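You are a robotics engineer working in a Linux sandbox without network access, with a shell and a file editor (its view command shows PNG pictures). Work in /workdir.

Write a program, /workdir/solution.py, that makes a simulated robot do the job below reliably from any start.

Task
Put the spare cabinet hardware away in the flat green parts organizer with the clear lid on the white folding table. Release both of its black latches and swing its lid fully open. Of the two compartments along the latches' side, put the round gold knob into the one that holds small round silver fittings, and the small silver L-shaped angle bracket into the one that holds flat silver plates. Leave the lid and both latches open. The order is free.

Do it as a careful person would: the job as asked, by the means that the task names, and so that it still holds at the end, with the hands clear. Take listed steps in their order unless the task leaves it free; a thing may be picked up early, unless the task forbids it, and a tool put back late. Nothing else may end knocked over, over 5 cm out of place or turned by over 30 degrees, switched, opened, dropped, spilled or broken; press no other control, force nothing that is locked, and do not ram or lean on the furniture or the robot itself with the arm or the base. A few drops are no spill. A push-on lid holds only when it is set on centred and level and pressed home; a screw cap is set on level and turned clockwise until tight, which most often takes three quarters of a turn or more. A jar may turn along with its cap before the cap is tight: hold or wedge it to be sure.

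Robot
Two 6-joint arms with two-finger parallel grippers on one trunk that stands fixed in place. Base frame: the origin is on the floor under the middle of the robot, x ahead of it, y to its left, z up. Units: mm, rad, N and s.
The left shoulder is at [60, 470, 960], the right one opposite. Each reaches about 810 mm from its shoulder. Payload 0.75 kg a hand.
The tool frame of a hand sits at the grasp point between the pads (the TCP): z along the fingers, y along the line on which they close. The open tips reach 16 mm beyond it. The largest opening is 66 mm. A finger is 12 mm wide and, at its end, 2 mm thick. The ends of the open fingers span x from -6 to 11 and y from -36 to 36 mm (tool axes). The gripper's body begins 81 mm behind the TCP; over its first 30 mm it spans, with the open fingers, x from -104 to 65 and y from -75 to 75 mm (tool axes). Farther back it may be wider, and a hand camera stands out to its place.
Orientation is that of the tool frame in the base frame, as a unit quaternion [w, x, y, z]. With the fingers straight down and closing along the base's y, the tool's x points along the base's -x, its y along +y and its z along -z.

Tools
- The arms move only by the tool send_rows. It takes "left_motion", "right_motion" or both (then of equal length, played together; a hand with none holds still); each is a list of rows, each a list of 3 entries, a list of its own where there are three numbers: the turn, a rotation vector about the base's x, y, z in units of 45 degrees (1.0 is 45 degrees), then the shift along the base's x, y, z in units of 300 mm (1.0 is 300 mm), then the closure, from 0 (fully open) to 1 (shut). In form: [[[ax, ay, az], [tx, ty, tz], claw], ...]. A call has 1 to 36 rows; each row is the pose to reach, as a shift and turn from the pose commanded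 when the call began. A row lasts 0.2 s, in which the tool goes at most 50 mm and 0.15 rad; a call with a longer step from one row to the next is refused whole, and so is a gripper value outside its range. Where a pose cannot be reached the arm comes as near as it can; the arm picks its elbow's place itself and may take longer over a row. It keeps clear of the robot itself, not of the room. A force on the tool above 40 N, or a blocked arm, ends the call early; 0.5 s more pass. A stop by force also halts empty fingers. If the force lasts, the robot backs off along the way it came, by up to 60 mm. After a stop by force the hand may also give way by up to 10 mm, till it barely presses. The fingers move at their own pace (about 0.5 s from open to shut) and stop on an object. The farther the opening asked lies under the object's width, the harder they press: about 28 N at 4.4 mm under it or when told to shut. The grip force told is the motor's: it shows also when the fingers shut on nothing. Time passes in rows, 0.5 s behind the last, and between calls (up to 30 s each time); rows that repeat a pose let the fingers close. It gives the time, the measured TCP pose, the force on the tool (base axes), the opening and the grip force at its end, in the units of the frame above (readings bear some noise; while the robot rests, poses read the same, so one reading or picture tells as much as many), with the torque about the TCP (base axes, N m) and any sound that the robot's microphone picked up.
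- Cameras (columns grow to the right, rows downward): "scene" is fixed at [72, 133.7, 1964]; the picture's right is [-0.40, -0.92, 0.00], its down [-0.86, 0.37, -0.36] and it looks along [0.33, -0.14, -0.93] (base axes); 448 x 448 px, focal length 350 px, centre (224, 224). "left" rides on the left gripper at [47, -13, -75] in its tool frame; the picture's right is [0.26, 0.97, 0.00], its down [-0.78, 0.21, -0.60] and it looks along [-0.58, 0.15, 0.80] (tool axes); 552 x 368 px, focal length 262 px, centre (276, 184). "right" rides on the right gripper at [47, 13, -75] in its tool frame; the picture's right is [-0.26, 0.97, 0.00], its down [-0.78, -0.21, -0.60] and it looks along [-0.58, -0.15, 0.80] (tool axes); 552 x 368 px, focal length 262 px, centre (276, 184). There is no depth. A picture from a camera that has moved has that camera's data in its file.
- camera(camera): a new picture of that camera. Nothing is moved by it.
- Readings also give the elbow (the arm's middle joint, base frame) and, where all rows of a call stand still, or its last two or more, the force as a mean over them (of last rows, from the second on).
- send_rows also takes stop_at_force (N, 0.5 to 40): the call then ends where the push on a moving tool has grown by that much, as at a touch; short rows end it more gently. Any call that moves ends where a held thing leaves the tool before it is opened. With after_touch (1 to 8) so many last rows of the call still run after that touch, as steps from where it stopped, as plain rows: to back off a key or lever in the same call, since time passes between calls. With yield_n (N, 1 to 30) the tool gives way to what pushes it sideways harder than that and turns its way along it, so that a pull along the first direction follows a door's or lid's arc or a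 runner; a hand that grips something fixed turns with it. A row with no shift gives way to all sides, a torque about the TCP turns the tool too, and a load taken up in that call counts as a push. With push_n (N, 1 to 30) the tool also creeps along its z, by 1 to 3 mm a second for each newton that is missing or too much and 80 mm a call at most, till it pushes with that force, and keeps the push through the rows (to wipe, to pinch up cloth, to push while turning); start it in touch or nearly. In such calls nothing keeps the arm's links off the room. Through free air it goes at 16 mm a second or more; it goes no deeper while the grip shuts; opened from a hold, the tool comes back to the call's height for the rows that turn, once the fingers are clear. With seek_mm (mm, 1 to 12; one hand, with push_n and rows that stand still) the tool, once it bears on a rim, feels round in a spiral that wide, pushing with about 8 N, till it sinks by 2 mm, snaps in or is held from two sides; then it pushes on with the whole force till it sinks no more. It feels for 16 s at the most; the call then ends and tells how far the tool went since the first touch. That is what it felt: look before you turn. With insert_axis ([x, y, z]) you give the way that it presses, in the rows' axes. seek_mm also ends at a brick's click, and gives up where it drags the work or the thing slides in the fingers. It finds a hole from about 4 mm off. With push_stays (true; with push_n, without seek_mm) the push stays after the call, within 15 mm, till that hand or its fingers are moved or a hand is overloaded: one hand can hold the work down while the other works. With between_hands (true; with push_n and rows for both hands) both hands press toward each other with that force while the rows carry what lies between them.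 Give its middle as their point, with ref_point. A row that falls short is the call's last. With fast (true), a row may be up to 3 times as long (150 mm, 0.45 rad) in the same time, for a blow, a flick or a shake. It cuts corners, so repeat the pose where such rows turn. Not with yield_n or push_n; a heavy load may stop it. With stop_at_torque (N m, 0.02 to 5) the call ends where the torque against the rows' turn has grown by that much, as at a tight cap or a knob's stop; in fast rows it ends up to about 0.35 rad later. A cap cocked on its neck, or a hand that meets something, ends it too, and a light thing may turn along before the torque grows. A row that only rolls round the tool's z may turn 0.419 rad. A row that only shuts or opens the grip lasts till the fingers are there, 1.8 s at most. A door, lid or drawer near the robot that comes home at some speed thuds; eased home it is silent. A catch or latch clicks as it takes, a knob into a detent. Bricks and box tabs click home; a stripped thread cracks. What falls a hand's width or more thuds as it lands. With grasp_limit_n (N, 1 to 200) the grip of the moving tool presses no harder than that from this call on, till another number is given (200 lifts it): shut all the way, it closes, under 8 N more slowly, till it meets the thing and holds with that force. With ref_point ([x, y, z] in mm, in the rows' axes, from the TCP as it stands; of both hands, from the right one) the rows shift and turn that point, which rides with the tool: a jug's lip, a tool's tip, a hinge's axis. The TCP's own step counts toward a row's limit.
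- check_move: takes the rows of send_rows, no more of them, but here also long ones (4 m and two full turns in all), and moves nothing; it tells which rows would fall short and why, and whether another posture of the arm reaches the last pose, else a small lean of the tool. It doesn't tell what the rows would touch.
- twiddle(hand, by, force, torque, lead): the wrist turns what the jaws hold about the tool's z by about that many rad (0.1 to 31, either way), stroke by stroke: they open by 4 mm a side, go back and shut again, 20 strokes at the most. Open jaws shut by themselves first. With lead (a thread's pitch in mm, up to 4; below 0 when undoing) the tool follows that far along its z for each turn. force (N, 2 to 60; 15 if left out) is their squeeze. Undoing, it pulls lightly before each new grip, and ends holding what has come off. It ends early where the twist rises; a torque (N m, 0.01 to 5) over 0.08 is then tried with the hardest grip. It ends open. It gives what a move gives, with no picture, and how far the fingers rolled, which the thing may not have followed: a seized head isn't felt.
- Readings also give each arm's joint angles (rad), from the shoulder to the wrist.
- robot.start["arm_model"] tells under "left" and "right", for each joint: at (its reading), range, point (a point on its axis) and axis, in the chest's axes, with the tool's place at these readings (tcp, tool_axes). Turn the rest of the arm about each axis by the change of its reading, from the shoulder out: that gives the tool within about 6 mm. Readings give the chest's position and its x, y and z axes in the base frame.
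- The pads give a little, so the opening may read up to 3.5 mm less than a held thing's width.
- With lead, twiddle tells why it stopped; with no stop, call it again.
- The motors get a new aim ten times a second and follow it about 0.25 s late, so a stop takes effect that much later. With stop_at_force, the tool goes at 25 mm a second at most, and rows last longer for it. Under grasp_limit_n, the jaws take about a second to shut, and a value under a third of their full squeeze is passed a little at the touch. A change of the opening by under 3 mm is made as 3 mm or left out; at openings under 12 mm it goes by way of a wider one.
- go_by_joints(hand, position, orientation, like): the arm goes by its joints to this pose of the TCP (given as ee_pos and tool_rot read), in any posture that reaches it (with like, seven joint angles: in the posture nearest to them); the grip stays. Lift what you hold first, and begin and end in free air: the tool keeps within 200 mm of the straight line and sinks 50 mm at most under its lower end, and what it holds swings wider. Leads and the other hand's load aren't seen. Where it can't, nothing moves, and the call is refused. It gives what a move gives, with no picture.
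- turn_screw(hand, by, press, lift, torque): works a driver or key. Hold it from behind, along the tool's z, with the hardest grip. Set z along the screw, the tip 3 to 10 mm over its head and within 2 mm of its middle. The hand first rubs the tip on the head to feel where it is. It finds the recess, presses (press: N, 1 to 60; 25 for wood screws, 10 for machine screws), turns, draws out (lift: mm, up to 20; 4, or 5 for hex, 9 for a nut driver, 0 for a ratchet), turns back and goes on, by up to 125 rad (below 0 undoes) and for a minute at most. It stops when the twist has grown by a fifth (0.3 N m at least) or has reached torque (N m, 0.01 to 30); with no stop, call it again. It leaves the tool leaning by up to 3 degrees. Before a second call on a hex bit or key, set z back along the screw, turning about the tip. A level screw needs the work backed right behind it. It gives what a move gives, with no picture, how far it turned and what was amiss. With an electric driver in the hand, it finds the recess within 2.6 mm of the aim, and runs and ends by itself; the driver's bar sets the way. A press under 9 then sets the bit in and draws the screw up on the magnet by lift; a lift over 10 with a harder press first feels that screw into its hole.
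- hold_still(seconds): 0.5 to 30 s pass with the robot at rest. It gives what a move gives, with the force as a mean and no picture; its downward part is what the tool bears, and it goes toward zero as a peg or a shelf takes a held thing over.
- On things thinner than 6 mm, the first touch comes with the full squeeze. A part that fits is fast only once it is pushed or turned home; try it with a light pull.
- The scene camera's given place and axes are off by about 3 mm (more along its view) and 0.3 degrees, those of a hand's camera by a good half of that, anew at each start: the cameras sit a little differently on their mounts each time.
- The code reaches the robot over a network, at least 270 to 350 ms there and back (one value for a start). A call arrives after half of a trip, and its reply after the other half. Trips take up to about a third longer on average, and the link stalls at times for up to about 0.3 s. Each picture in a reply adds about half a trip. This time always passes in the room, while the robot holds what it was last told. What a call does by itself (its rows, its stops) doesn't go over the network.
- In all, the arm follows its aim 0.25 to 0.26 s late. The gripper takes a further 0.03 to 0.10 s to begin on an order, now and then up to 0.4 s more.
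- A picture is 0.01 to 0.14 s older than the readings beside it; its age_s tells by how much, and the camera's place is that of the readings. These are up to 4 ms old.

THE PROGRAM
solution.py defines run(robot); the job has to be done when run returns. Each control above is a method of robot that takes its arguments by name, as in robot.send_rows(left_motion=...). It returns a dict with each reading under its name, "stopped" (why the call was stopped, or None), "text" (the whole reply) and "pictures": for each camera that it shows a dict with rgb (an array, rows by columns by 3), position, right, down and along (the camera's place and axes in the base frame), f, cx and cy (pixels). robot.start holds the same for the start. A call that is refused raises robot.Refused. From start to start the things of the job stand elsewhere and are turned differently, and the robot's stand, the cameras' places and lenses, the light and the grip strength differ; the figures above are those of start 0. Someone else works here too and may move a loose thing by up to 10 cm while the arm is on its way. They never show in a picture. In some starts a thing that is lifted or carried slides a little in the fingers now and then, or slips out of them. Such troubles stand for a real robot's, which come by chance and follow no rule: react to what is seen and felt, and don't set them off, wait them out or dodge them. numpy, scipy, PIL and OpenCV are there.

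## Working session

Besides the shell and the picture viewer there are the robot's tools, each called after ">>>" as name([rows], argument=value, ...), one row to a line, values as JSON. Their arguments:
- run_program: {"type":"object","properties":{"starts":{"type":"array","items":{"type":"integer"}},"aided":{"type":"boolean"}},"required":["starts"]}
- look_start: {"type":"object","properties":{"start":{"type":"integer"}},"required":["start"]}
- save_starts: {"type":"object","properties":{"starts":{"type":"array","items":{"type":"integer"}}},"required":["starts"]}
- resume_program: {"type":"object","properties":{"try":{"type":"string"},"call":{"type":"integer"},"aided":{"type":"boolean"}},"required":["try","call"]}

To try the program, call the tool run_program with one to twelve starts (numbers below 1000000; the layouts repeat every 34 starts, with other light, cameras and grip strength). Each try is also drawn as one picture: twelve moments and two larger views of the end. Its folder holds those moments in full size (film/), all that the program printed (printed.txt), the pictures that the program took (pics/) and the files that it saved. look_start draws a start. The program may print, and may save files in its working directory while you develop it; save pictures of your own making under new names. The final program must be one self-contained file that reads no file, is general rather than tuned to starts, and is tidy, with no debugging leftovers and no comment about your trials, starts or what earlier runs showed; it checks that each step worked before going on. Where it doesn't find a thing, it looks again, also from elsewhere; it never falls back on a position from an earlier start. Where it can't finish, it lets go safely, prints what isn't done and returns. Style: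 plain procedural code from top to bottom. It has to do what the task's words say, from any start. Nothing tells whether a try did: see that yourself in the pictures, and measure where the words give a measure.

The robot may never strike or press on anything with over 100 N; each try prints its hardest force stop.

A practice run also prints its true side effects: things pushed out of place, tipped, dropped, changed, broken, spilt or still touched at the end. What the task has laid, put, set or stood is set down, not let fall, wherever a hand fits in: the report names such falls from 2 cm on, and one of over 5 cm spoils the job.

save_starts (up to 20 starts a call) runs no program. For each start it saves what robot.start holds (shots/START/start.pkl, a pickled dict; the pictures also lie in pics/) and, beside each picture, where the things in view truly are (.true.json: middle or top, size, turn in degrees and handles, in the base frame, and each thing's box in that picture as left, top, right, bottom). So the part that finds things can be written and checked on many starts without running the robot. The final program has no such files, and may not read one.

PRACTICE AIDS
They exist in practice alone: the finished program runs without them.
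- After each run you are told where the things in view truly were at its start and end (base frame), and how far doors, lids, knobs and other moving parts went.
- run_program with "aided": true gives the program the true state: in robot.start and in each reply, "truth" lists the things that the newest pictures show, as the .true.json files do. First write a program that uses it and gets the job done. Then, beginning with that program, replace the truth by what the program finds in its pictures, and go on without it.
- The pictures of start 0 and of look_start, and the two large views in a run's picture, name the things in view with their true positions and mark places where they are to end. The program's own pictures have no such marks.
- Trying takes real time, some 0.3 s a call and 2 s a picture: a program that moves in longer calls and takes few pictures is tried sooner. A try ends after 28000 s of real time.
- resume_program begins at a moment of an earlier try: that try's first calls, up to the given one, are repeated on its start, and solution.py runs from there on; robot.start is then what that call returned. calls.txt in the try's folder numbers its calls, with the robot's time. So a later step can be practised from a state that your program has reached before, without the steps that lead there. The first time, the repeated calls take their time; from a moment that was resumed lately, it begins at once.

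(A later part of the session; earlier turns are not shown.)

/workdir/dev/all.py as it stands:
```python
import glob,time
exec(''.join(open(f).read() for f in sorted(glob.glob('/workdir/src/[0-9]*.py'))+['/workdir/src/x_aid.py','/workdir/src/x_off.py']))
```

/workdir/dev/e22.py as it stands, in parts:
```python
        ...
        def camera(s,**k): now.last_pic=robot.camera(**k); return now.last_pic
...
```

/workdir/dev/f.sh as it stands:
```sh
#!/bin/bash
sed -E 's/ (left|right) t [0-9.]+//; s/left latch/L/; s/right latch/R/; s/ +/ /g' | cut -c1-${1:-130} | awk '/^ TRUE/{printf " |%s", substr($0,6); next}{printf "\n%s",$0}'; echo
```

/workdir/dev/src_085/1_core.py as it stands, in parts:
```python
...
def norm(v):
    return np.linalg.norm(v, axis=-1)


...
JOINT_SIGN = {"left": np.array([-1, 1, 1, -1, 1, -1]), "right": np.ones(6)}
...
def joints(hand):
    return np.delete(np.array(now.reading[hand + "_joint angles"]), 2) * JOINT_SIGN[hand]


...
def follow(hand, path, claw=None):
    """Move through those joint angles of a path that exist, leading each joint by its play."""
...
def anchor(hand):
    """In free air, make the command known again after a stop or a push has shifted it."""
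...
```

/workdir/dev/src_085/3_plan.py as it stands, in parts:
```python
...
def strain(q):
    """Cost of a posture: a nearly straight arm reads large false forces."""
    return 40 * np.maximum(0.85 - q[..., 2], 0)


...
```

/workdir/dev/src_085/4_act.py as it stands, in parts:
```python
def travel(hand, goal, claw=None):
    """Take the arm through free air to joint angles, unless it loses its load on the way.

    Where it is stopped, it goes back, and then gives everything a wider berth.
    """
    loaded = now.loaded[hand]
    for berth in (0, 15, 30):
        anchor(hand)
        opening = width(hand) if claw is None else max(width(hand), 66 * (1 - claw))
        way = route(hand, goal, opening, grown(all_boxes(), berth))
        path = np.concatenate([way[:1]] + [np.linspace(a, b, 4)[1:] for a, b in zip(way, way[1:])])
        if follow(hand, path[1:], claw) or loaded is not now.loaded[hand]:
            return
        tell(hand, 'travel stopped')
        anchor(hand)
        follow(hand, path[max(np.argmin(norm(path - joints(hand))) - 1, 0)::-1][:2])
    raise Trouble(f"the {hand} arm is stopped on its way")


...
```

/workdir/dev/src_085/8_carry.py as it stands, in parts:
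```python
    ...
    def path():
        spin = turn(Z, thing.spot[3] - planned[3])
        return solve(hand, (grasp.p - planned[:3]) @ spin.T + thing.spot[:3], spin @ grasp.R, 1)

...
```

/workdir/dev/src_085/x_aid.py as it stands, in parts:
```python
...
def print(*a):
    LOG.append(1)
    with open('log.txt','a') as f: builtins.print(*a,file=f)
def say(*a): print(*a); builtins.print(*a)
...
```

```bash
cd /workdir && grep -n -B12 -A14 "travel stopped" runs/085_start4083/log.txt | dev/f.sh 200 | head -50; cat dev/e22.py; cat > dev/e35.py <<'EOF'
def run(robot):
    r=robot.start
    for h in ('right',):
        q=np.delete(np.array(r[h+"_joint angles"]), 2) * JOINT_SIGN[h]
        say(h, np.round(q,3).tolist(), r[h+'_ee_pos'], r[h+'_force'], r[h+'_elbow'], r.get('stopped'), r.get('text')[:700])
    r=robot.camera(camera='scene'); Image.fromarray(r['pictures']['scene']['rgb']).resize((896,896)).save('sc.png')
EOF
./mk e35
```

```text
154-at thing tip [249.7 45.6 894.2] F [-6.6, -8.3, -6.7] w 26.9 
155-gripped tip [249.1 43.4 898. ] F [-7.2, -10.5, -6.3] w 1.6 
156- sight right [0.84] [-0.3 -0.2 -0.3 -0.4 -0.6 0.1 0.3 0. 0.1 -0.4 -0. 0.2]
157-put tip [ 57.4 -46. 910.4] F [19.2, 14.3, 11.3] w 1.6 
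158- TRUE L 60 R 49 lid 104 moved [-0.8 24.4] 55.9
159- spot bracket [ 473.3 -143.4 884. 0.7] 492.61 
160- spot bracket [ 476.6 -143.4 884. -0.9] 278.94 tent
161- carry knob right 32.17 19.91 [ 362.7 -157.9 884. 2.1]
162- spot knob [444. 23.5 880. 0.9] 546.41 
163- spot knob [444. 24. 880. -0.7] 520.23 
164-at thing tip [255.8 -42.2 893.5] F [21.7, 22.8, 8.0] w 53.8 
165-gripped tip [253.7 -35.8 891.7] F [-12.4, -15.7, 0.1] w 27.2 
166:travel stopped tip [244. -42.6 940.8] F [-12.8, -14.5, -1.4] w 27.2 stopped in row 4 (right hand): the force on the tool passed its limit at 40 N (the readings are from after the stop); the comman
167:travel stopped tip [245.8 -36.5 937.6] F [-22.5, -25.9, -7.7] w 27.2 stopped in row 4 (right hand): the force on the tool passed its limit at 40 N (the readings are from after the stop); the comma
168- sight right [0.6] [-0.3 0. -0.1 -0.2 -0.5 0.3 0.3 0. -0. -0.4 -0.1 0.4]
169-put tip [ 73.3 64.3 896.4] F [-2.3, 1.9, -9.9] w 27.2 
170- TRUE L 60 R 49 lid 104 moved [ 2.1 19.8] 54.7
171- spot knob [ 363.4 -159.6 884. 0.2] 140.07 
172- above 0.97 [ 1.3 -0.7 -0.8 -0.1]
173- spot knob [ 366.1 -163.8 884. 0.3] 364.79 
174- above 0.96 [ 0.1 -0. 0. -0. ]
175- angles -1 [1.0, 1.0, 0.99, 0.96, 0.94, 0.88, 0.8, 0.79, 0.78, 0.82, 0.76, 0.67, 0.63]
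176- angles 1 [0.94, 0.95, 0.95, 0.94, 0.89, 0.86, 0.77, 0.66, 0.6, 0.58, 0.57, 0.61, 0.57]
177- check latch -1 60.00
178- sight right [0.7, 0.74, 0.81] [-0.2 0.5 0.3 -0. -0. 0.1 -0. -0.2 -0.5 0.1 1. -0. ]
179- angles -1 [1.0, 1.0, 0.94, 0.89, 0.78, 0.65, 0.52, 0.51, 0.43, 0.45, 0.42, 0.48, 0.53]
180- latch -1 55.00
181- spread -1 right 12.24 25.90

def dev_start(robot):
    if 'truth' in robot.start: now.true0=true_org(robot.start)
    pickle.dump(robot.start,open('start.pkl','wb'))
    class Wrap:
        def __getattr__(s,k): return getattr(robot,k)
        def camera(s,**k): now.last_pic=robot.camera(**k); return now.last_pic
    now.robot=Wrap(); now.last_pic=robot.start
def dev_end():
    spy('scene'); say('cpu %.0f t %.0f'%(time.process_time(),now.reading['t']))
_run=run
def run(robot):
    try: _run(robot)
    except Exception:
        import traceback; say(traceback.format_exc())
```

>>> resume_program(try="085_start4088", call=211, aided=true)

```text
start 4088: the program ran to its end; ended at 428 s after 1 calls; force stops 1, the hardest at 40 N; side effects: knob brass is still touched; picture: runs/086_start4088/film.png
truly, at the start (base frame, mm): organizer left latch middle [402.0, -182.0, 957.0], turned to 0.0 degrees (shut 0.0, open 60.0); organizer right latch middle [529.0, -206.0, 957.0], turned to 0.0 degrees (shut 0.0, open 60.0); organizer lid middle [494.0, -39.0, 970.0], turned to -0.0 degrees (shut 0.0, open 105.0); brass cabinet knob middle [385.0, 214.0, 893.0], turned -7.0 degrees; organizer's front right compartment top [537.0, -122.0, 884.0], turned -9.0 degrees; angle bracket middle [331.0, 214.0, 900.0], turned -58.0 degrees; organizer's front left compartment top [425.0, -101.0, 884.0], turned -9.0 degrees; green parts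 cup middle [370.0, 460.0, 935.0], turned -90.0 degrees; impact driver middle [430.0, -300.0, 1018.0], turned 10.0 degrees; cam fitting middle [355.0, 475.0, 890.0], turned -95.0 degrees; cam fitting middle [354.0, 446.0, 890.0], turned -88.0 degrees; twist drill bit middle [350.0, -470.0, 884.0], turned -90.0 degrees; cam fitting middle [385.0, 475.0, 890.0], turned -93.0 degrees; cam fitting middle [386.0, 444.0, 890.0], turned -93.0 degrees; impact driver chuck middle [509.0, -286.0, 1071.0], turned to 0.0 degrees (shut 0.0, open 360.0); carpenter pencil middle [367.0, 380.0, 883.0], turned 0.0 degrees
truly, at the end (base frame, mm): organizer left latch middle [305.0, -124.0, 941.0], turned to 60.0 degrees (shut 0.0, open 60.0); organizer right latch middle [409.0, -202.0, 941.0], turned to 60.0 degrees (shut 0.0, open 60.0); organizer lid middle [601.0, 159.0, 1105.0], turned to 105.0 degrees (shut 0.0, open 105.0); brass cabinet knob middle [339.0, 121.0, 944.0], turned -34.0 degrees; organizer's front right compartment top [470.0, -108.0, 884.0], turned -35.0 degrees; angle bracket middle [378.0, -39.0, 910.0], turned -134.0 degrees; organizer's front left compartment top [379.0, -40.0, 884.0], turned -35.0 degrees; door damper middle [445.0, 56.0, 891.0], turned -33.0 degrees; hinge mounting plate middle [375.0, -4.0, 889.0], turned -33.0 degrees; door damper middle [484.0, 107.0, 891.0], turned -35.0 degrees; hinge mounting plate middle [414.0, -33.0, 889.0], turned -38.0 degrees; hinge mounting plate middle [336.0, -55.0, 889.0], turned -37.0 degrees; parts organizer middle [468.0, -17.0, 916.0], turned -37.0 degrees; cup hinge middle [400.0, 300.0, 888.0], turned -30.0 degrees; hinge mounting plate middle [376.0, -84.0, 889.0], turned -35.0 degrees; fluted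 dowel middle [523.0, -1.0, 889.0], turned -33.0 degrees
truly, parts that move: organizer left latch turns from 0 (shut) to 60 (open) degrees: 0 at the start, 0 to 60 on the way, 60 at the end; organizer right latch turns from 0 (shut) to 60 (open) degrees: 0 at the start, 0 to 60 on the way, 60 at the end; organizer lid turns from 0 (shut) to 105 (open) degrees: -0 at the start, -0 to 105 on the way, 105 at the end; impact driver chuck turns from 0 (shut) to 360 (open) degrees: 0 at the start, 0 to 0 on the way, 0 at the end; blue drill direction switch slides from 0 (shut) to 7 (open) mm: 0 at the start, 0 to 0 on the way, 0 at the end
right [1.244, 0.909, 0.576, -0.41, 1.258, -2.382] [339.7, 119.6, 954.1] [-11.9, -36.0, -7.5] [147.9, -210.9, 1097.1] stopped in row 3 (right hand): the force on the tool passed its limit at 40 N (the readings are from after the stop); the commanded pose is now the measured one t: 427.1
left_ee_pos: [231.2, 564.7, 1190.6]
left_tool_rot: [0.067, -0.247, 0.966, 0.022]
left_force: [0.5, 1.1, 3.5]
left_torque: [-0.24, 0.27, -0.05]
left_width: 16.3
left_grip_force: 0.0
left_joint angles: [-0.496, -0.522, 0.0, 1.613, -0.01, 1.913, 0.002]
left_elbow: [-26.1, 423.0, 1250.0]
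right_ee_pos: [339.7, 119.6, 954.1]
right_tool_rot: [-0.054, 0.926, 0.252, 0.274]
right_force: [-11.9, -36.0, -7.5]
right_torque: [0.3, -0.19, 0.09]
right_width: 28.6
right_grip_force: 33.4
right_joint angles: [1.244, 0.909, 0.0, 0.576, -0.41, 1.258, -2.382]
right_elbow: [147.9, -210.9, 1097.1]
right joints allow a turn about the tool's z of: [5.411, -0.524]
chest position: [-0.0, -0.1, 959.9]
chest axe
```

```bash
cd /workdir && python - <<'EOF'
p='src/4_act.py'
import glob
for p in glob.glob('src/[0-9]*.py'):
    s=open(p).read()
    old='''        anchor(hand)
        follow(hand, path[max(np.argmin(norm(path - joints(hand))) - 1, 0)::-1][:2])
'''
    if old in s:
        s=s.replace(old,'''        if strain(joints(hand)) < 5:
            anchor(hand)
            follow(hand, path[max(np.argmin(norm(path - joints(hand))) - 1, 0)::-1][:2])
''').replace('''    Where it is stopped, it goes back, and then gives everything a wider berth.
''','''    Where it is stopped, it goes back, unless it is nearly straight, and then gives everything a wider berth.
''')
        open(p,'w').write(s); print(p)
EOF
./mk e22; cat src/6_latch.py src/7_lid.py
```

```text
src/4_act.py


# ---------------------------------------------------------------- the latches

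LATCH_OPEN = 48


def calibrate(hand):
    """Learn a hand's error from a wide view of the organizer, once."""
    for distance in (300, 240, 360):
        if now.calibrated[hand]:
            return
        goal = plan_view(hand, at(110, 0, LID_TOP), distance)
        if goal is not None:
            travel(hand, goal, 0)
            sight(hand, 1)
    if not now.calibrated[hand]:
        raise Trouble(f"the {hand} hand's camera doesn't find the organizer")


def behind_lip(side, way, R):
    """Tool position with the fingertips on the lid, just behind a latch's hook."""
    return on_tip(at(LATCH_LIP, side * LATCH_V, LID_TOP) - 15 * way / (way @ now.axes[:, 0])[..., None], R)


def plan_spread(hand, side, misses=0):
    """A tool attitude whose fingers open along the latch's way, the outer one a little off the lid."""
    heading, tilt, sense = grid(np.arange(-12, 13, 4), np.arange(-40, 41, 5), [0, 1])
    way = apply(turn(Z, np.radians(heading)), now.axes[:, 0])
    R = np.stack([np.cross(way, -Z), way, 0 * way - Z], -1) @ turn(Z, np.pi * sense)
    R = turn(np.cross(way, Z), np.radians(7)) @ turn(way, np.radians(tilt)) @ R
    p, gaze = behind_lip(side, way, R), apply(R, mount(hand)[1][:, 2])
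    q = solve(hand, np.stack([p + 60 * Z, p - 15 * Z, p + 62 * way - 20 * Z, p + 40 * way + 60 * Z], 1), R[:, None])
    cost = 0.012 * tilt ** 2 + 0.06 * heading ** 2 + strain(q).max(1) + np.abs(q[:, 0, 5] - joints(hand)[5])
    cost += 60 * np.maximum(gaze[:, 2] + 0.75, 0) + 4 * (1 + side * gaze @ now.axes[:, 1]) + variety(misses, len(cost))
    cost[~continuous(q)] = np.inf
    boxes = neighbour_boxes() + ([] if lid_is_shut() else lid_boxes(now.lid))
    k = first_that(cost, lambda i: room_gap(hand, q[i], 50, boxes).min(1) > 14)
    return None if k is None else SimpleNamespace(cost=cost[k], hand=hand, R=R[k], way=way[k])


def over_latch(plan, side, out):
    """Sight the organizer from above a latch and `out` mm outside it. Returns the view, or None."""
    goal = solve(plan.hand, behind_lip(side, plan.way, plan.R) + 60 * Z + out * plan.way, plan.R, 1)
    if np.isnan(goal).any():
        return None
    travel(plan.hand, goal, 0)
    angles = (0, 35, 60) if out else (now.latch[side],)
    return sight(plan.hand, 8, [{**now.latch, side: angle} for angle in angles])


def see_latch(plan, side, expected):
    """Measure how far a latch is open."""
    for out in (40, 25, 10):
        view = over_latch(plan, side, out)
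        angle = None if view is None else latch_angle(view, side, expected)
        if angle is not None:
            now.latch[side] = angle
            dump_latch(view, side, plan.hand)
            note('latch', side, angle)
            return
        track(12)
    raise Trouble("a latch can't be seen")


def lean_of(plan):
    return np.degrees(pose(plan.hand)[1][2, 1] * np.sign(plan.way @ plan.R[:, 1]))


def turn_to_stop(plan, force):
    """Take a latch whose hook clings to the outer fingertip on to its stop, and lean the finger off it."""
    hand, axis = plan.hand, np.cross(plan.way, Z)
    for opening in np.arange(64, width(hand) + 4, -9)[::-1]:
        spin = np.radians(np.clip(-2 - lean_of(plan), -3.5, 0)) * axis
        if not nudge(hand, 5 * plan.way, spin, 3, 1 - opening / 66, **pressing(force)):
            return
        tell(hand, 'CLING %.1f' % lean_of(plan))
        spy(hand)
    if nudge(hand, 30 * plan.way, rows=8, claw=1, **pressing(force + 3)):
        tell(hand, 'CLING shut %.1f' % lean_of(plan))
        spy(hand)
        nudge(hand, -4 * plan.way, 0.3 * axis, 7, **pressing(force))
        spy(hand)


def leave_latch(plan):
    """Ease the push, shut the hand toward the outer finger, which may be under the hook, and lift it."""
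    hand, level = plan.hand, pose(plan.hand)[0][2]
    tell(hand, 'leave %.1f' % lean_of(plan))
    for _ in range(5):
        if pose(hand)[0][2] < level + 3:
            nudge(hand, 9 * Z)
    nudge(hand, (width(hand) / 2 - 2) * plan.way + 6 * Z, rows=6, claw=1)
    tell(hand, 'shut %.1f' % lean_of(plan))
    rise(hand, 60)
    spy(hand)


def spread(plan, side, lean, force):
    """Bear on the lid with one finger and push the latch off with the other by opening the hand.

    Returns False if the force's limit has ended it.
    """
    hand, axis = plan.hand, np.cross(plan.way, Z)
    reach(hand, behind_lip(side, plan.way, plan.R) + 5 * Z, plan.R, claw=1 - 13 / 66, exact=True)
    tell(hand, 'set %.1f' % lean_of(plan))
    done = nudge(hand, rows=7, **pressing(force))
    tell(hand, 'pressed %.1f' % lean_of(plan))
    for _ in range(3):
        if done and abs(lean - lean_of(plan)) > 0.6:
            spin = np.radians(np.clip(2 * (lean - lean_of(plan)), -4, 5)) * axis
            done = nudge(hand, spin=spin, rows=3, **pressing(force))
            tell(hand, 'lean %.1f' % lean_of(plan))
    for opening, shift in ((26, 5), (37, 7), (48, 8)):
        before = width(hand)
        if done:
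            spin = np.radians(np.clip(lean - 0.06 * (opening - 26) - lean_of(plan), -2, 2)) * axis
            done = nudge(hand, shift * plan.way, spin, 3, 1 - opening / 66, **pressing(force))
            tell(hand, 'open %.1f' % lean_of(plan))
    spy(hand)
    # The fingers fall a little behind where the hook clings to one of them, and far behind where it holds on.
    if done and 42 < width(hand) < before + 9.4:
        turn_to_stop(plan, force)
    else:
        for _ in range(4):
            if done and width(hand) < 44:
                done = nudge(hand, np.cross(0.12 * axis, 15 * (plan.way + Z)), 0.12 * axis, 3, **pressing(force))
                tell(hand, 'lever %.1f' % lean_of(plan))
    leave_latch(plan)
    return done


def unhook(plan, side, force):
    """Set down a case that hangs by a latch's hook on the outer fingertip, and free the finger."""
    reach(plan.hand, behind_lip(side, plan.way, plan.R) + 24 * plan.way + 5 * Z, plan.R, claw=1 - 28 / 66)
    tell(plan.hand, 'UNHOOK')
    if nudge(plan.hand, rows=7, **pressing(force)):
        tell(plan.hand, 'down')
        spy(plan.hand)
        turn_to_stop(plan, force)
    leave_latch(plan)


def pry(plan, side):
    """Open the hand between the case and a partly open latch, as deep as the gap lets the fingertips in."""
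    hand, angle = plan.hand, now.latch[side]
    if angle < 40:
        entry, middle, level, opening = 164 if lid_is_shut() else min(132 + 0.9 * angle, 164), 174, 966, 24
    else:
        entry, middle, level, opening = (174, 177, 953, 28) if lid_is_shut() else (168, 172, 944, 36)
    points = on_tip(at([entry, entry, middle], side * LATCH_V, [990, level, level]), plan.R)
    reach(hand, points[0], plan.R, claw=1, exact=True)
    path = solve(hand, points, plan.R, 1)
    if follow(hand, path[1:2]):
        settle(hand, path[1], 2.5)
        tell(hand, 'in')
    if not now.reading["stopped"]:
        follow(hand, path[2:], 1 - opening / 66)
        tell(hand, 'pried')
        spy(hand)
        grip(hand, max(width(hand) - 10, 0))
    rise(hand, 50)
    spy(hand)


def take_turn(hand):
    park(OTHER[hand])
    calibrate(hand)


def open_latch(side):
    """Push a latch off the lid and on to its stop, until it is seen to be open."""
    leans, force, pushes, misses = [6.5, 7.5, 5.5, 8, 6.5, 5, 7], 13, 0, 0
    for _ in range(12):
        plan = best_of(plan_spread(hand, side, misses) for hand in HANDS)
        if plan is None:
            make_room()
            continue
        note('spread', side, plan.hand, plan.cost, tilt_of(plan.R))
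        take_turn(plan.hand)
        if over_latch(plan, side, 0) is None:
            track(12)
            misses += 1
            continue
        if now.latch[side] > 10 or not lid_is_shut():
            pry(plan, side)
            see_latch(plan, side, 60)
            pushes += 1
        elif leans:
            force = np.clip(force + (3 if spread(plan, side, leans.pop(0), force) else -3), 8, 19).item()
            for push in (20, 16, 24):
                if over_latch(plan, side, 25) is not None:
                    break
                unhook(plan, side, push)
            see_latch(plan, side, 45)
        if pushes and now.latch[side] >= 60 - 8 * pushes:
            return
    raise Trouble("a latch doesn't open")


def check_latches(closely):
    """Push open again any latch that has been brushed; `closely`, each one, as a few degrees can't be seen."""
    view = track(4)
    for side, angle in [(side, latch_angle(view, side, now.latch[side])) for side in now.latch]:
        note('check latch', side, angle)
        if angle is not None and angle < LATCH_OPEN:
            now.latch[side] = angle
        plan = best_of(plan_spread(hand, side) for hand in HANDS)
        if plan is not None and (closely or now.latch[side] < LATCH_OPEN):
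            with suppress(Trouble):
                take_turn(plan.hand)
                see_latch(plan, side, 55)
        if now.latch[side] < LATCH_OPEN or closely and plan is not None:
            open_latch(side)


# ---------------------------------------------------------------- the lid

TAB_PINCH = np.array([166.0, 0, 961])
AJAR, OPEN_ENOUGH, FULLY_OPEN = 6, 98, 105


def on_lid(points, angles):
    """Where points (..., 3) of the shut lid are at each of the angles, as (..., angle, 3)."""
    return np.stack([origin + points @ axes.T for origin, axes in map(lid_frame, angles)], -2)


def lid_angle(view, angles):
    """The angle at which a picture shows the lid's tab, or None. Away from the expected one, it must show well."""
    values, shifts = [], now.axes[:, 1] * np.arange(-8, 8.1, 2)[:, None, None]
    for angle in angles:
        marks = outline(view, [(TAB, lid_boxes(angle)[1])])
        # High over the open case, the green tab can't be told from the walls behind it.
        backed = angle > 40 and np.isfinite(ray_depths(view, project(view, marks.points), grown(case_boxes(), 8))).any()
        usable = len(marks.kind) > 25 and not backed
        values.append(support(view, marks, marks.points + shifts, 0.8).max() if usable else 0)
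    k = np.argmax(values - 0.005 * np.abs(angles - now.lid))
    note('lid angle', angles[k], values[k], angles[np.argmax(values)], max(values), 'expected', now.lid)
    return angles[k] if values[k] > np.interp(abs(angles[k] - now.lid), [5, 8], [0.55, 0.79]) else None


def tip_angle(hand):
    """The angle of a lid that rests on a hand's fingertips."""
    p, R = pose(hand)
    tip = (p + R @ TIP - at(*LID_HINGE)) @ now.axes
    return np.degrees(np.arctan2(tip[2], tip[0]))


def see_lid(doubt):
    """Measure the lid's angle, from above or else with a hand's camera."""
    angles = np.arange(max(now.lid - doubt, 0), min(now.lid + doubt, FULLY_OPEN + 3), 0.5)
    angle = lid_angle(track(10), angles)
    target = on_lid(TAB_PINCH, [now.lid])[0]
    hand = min(HANDS, key=lambda hand: (not now.calibrated[hand], norm(target - SHOULDER[hand])))
    for distance in (280, 380, 200):
        if angle is None:
            goal = plan_view(hand, target, distance, unit(target - SHOULDER[hand] - 400 * Z))
            if goal is not None:
                travel(hand, goal, 0)
                angle = lid_angle(look(hand), angles)
    return angle


def plan_lift(hand, misses=0):
    """A way to pinch the lid's tab across its width, which nearly fills the open hand, and raise it.

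    The hand comes down rolled: one finger passes the tab's end wide and moves up to it, then the other one follows.
    """
    tilt, lead, sense, steps = grid(np.arange(10, 65, 6), [-1, 1], [-1, 1], [0, 1, 2])
    out, across = now.axes[:, 0], now.axes[:, 1]
    level = tool_axes(np.arctan2(sense * across[1], sense * across[0]), np.radians(sense * tilt))
    aside, back = lead[:, None] * across, -level[:, :, 2]
    rolled = turn(np.cross(back, aside), np.radians(15)) @ level
    R = np.stack([rolled] * 4 + [level] * 8, 1)
    angles = np.linspace(0, [20, 28, 36], 6).T
    tab = np.array([on_lid(TAB_PINCH, row) for row in angles])[steps]
    wide, high = np.array([[7, 7, 7, -2, -2], [60, 14, -7, -7, -9]])[:, :, None]
    finger = tab[:, :1] + (30 + wide) * aside[:, None] + high * back[:, None] + 1.5 * out
    way_in = finger - 33 * (lead * sense)[:, None, None] * R[:, :5, :, 1] - apply(R[:, :5], TIP)
    p = tab - 10 * back[:, None] - apply(level, TIP)[:, None]
    p = np.concatenate([way_in, p, p[:, -1:] + 18 * back[:, None] + 22 * unit(tab[:, -1:] - at(*LID_HINGE))], 1)
    q = solve(hand, p, R)
    cost = 0.008 * (tilt - 24) ** 2 + strain(q).max(1) + 4 * (2 - steps) + np.abs(q[:, 0, 5] - joints(hand)[5])
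    cost += 20 * np.maximum(apply(rolled, mount(hand)[1][:, 2])[:, 2] + 0.5, 0) + variety(misses, len(cost))
    k = np.flatnonzero(continuous(q))
    gap = np.minimum(room_gap(hand, q[k], 66, neighbour_boxes(45), FINGERS).min(1) - 8,
                     room_gap(hand, q[k, :6], 66, case_boxes() + lid_boxes(0), FINGERS).min(1) - 6)
    if not np.any(gap > 0):
        return None
    cost[k] += np.where(gap > 0, np.maximum(12 - gap, 0), np.inf)
    k = k[np.argmin(cost[k])]
    return plan_of(hand, cost[k], p[k], R[k])


def lift(plan):
    """Pinch the tab, raise it and let it go."""
    hand = plan.hand
    travel(hand, path_of(plan)[0], 0)
    if sight(hand, 6) is None:
        return
    follow(hand, path_of(plan)[1:2])
    sight(hand, 2)
    path, held = path_of(plan), True
    for q in path[1:6]:
        if held:
            follow(hand, q[None])
            settle(hand, q, 2.5)
            p, R = true_pose(hand, q)
            held = (p - pose(hand)[0]) @ R[:, 2] < 6
            tell(hand, 'to tab')
    spy(hand)
    if held:
        grip(hand, 0, grasp_limit_n=16)
        held = 44 < width(hand) < 62
        tell(hand, 'pinch')
    if held:
        follow(hand, path[6:-1])
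        tell(hand, 'raised')
        now.lid = tip_angle(hand) if width(hand) > 30 else AJAR
    grip(hand, 66, grasp_limit_n=200)
    if held:
        follow(hand, path[-1:])
    else:
        reach(hand, pose(hand)[0] - 50 * pose(hand)[1][:, 2])
    spy(hand)


def plan_swing(hand, last=FULLY_OPEN):
    """A way to push the partly open lid on to an angle, from inside with the shut fingertips."""
    angles = np.linspace(np.interp(now.lid, [12, 20, 80], [7, 11, 71]), last, 9)
    spare = np.interp(now.lid, [12, 20], [6, 20])
    R = attitudes(105, 15, 6)
    k, u, v, share = grid(range(len(R)), [70, 120], [-85, 0, 85], [0, 0.5, 1])
    keep = tilt_of(R)[k] > 40
    k, u, v, share = k[keep], u[keep], v[keep], share[keep]
    R = turn(-now.axes[:, 1], np.radians(share[:, None] * (angles - last))) @ R[k, None]
    into = (R[..., 2] * np.array([lid_frame(angle)[1][:, 2] for angle in angles])).sum(-1)
    keep = into.min(1) > -0.05
    R, u, v = R[keep], u[keep], v[keep]
    tips = on_lid(np.stack([u, v, 0 * u + 950], -1), angles)
    tips = np.concatenate([tips[:, :1] - 60 * R[:, :1, :, 2], tips], 1)
    R = np.concatenate([R[:, :1], R], 1)
    p = tips - apply(R, TIP)
    q = solve(hand, p, R)
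    cost = 0.2 * (120 - u) + 0.05 * np.abs(v) + strain(q).max(1) + 3 * norm(np.diff(q, axis=1)).sum(1)
    cost += 4 * norm(q[:, 0] - PARKED[hand]) + 0.1 * np.maximum(150 - (tips - 215 * R[..., 2])[..., 0].min(1), 0)
    cost[~continuous(q)] = np.inf

    def clear(i):
        gap = room_gap(hand, q[i], 0, neighbour_boxes(45) + organizer_boxes()[:-2]).min(1)
        gap = np.minimum(gap, room_gap(hand, q[i, :2], 0, lid_boxes(now.lid)).min(1)) - spare
        for step, angle in enumerate(angles):
            gap = np.minimum(gap, room_gap(hand, q[i, step + 1], 0, lid_boxes(angle), FINGERS) - 10)
        return gap > 0

    k = first_that(cost, clear, most=1200)
    return None if k is None else plan_of(hand, cost[k], p[k], R[k])


def swing(plan):
    """Push the lid over, and come back the same way."""
    hand, path = plan.hand, path_of(plan)
    travel(hand, path[0], 1)
    if follow(hand, path[1:]):
        settle(hand, path[-1], 4)
    now.lid = np.clip(tip_angle(hand), now.lid, FULLY_OPEN)
    tell(hand, 'swung %.1f' % tip_angle(hand))
    spy('scene')
    anchor(hand)
    follow(hand, path[np.nanargmin(norm(path - joints(hand)))::-1])


def shut_if_ajar():
    """Press a lid that stands ajar shut again: only so can the organizer be slid, or the tab be pinched anew."""
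    if not AJAR <= now.lid < 60:
        return
    strokes = on_lid(np.stack(grid([60, -10], [-70, 0, 70], [LID_TOP]), -1), np.linspace(now.lid + 15, 0, 6))
    plan = best_of(plan_stroke(points, neighbour_boxes(), 15) for points in strokes)
    if plan is not None:
        take_turn(plan.hand)
        travel(plan.hand, plan.path[0], 1)
        if follow(plan.hand, plan.path[1:]):
            settle(plan.hand, plan.path[-1], 3)
        tell(plan.hand, 'pressed shut')
        rise(plan.hand, 55)
        now.lid = 0
        now.lid = see_lid(FULLY_OPEN) or 0
        spy('scene')
    if not lid_is_shut():
        raise Trouble("the lid is stuck half open")


def open_lid():
    """Raise the lid by its tab and push it over, until it is seen to be fully open."""
    last, swings, misses = FULLY_OPEN - 0.5, 0, 0
    for _ in range(9):
        shut = lid_is_shut()
        plan = best_of(plan_lift(hand, misses) if shut else plan_swing(hand, last) for hand in HANDS)
        if plan is None:
            make_room()
            continue
        note('lift' if shut else 'swing', plan.hand, plan.cost)
        take_turn(plan.hand)
        if shut:
            lift(plan)
        else:
            swing(plan)
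            swings += 1
        # The hand tells a small angle better than a picture does, unless the lid has left it.
        angle = see_lid(45)
        if angle is not None and (not shut or abs(angle - now.lid) > 8):
            now.lid = min(angle, FULLY_OPEN)
        if now.lid >= max(FULLY_OPEN - 1 - 2 * swings, OPEN_ENOUGH):
            return
        if lid_is_shut():
            misses += 1
            check_latches(misses > 1)
            make_room()
        elif not shut:
            last = min(last + min(FULLY_OPEN - now.lid, 4), FULLY_OPEN + 5)
    raise Trouble("the lid doesn't open")
```

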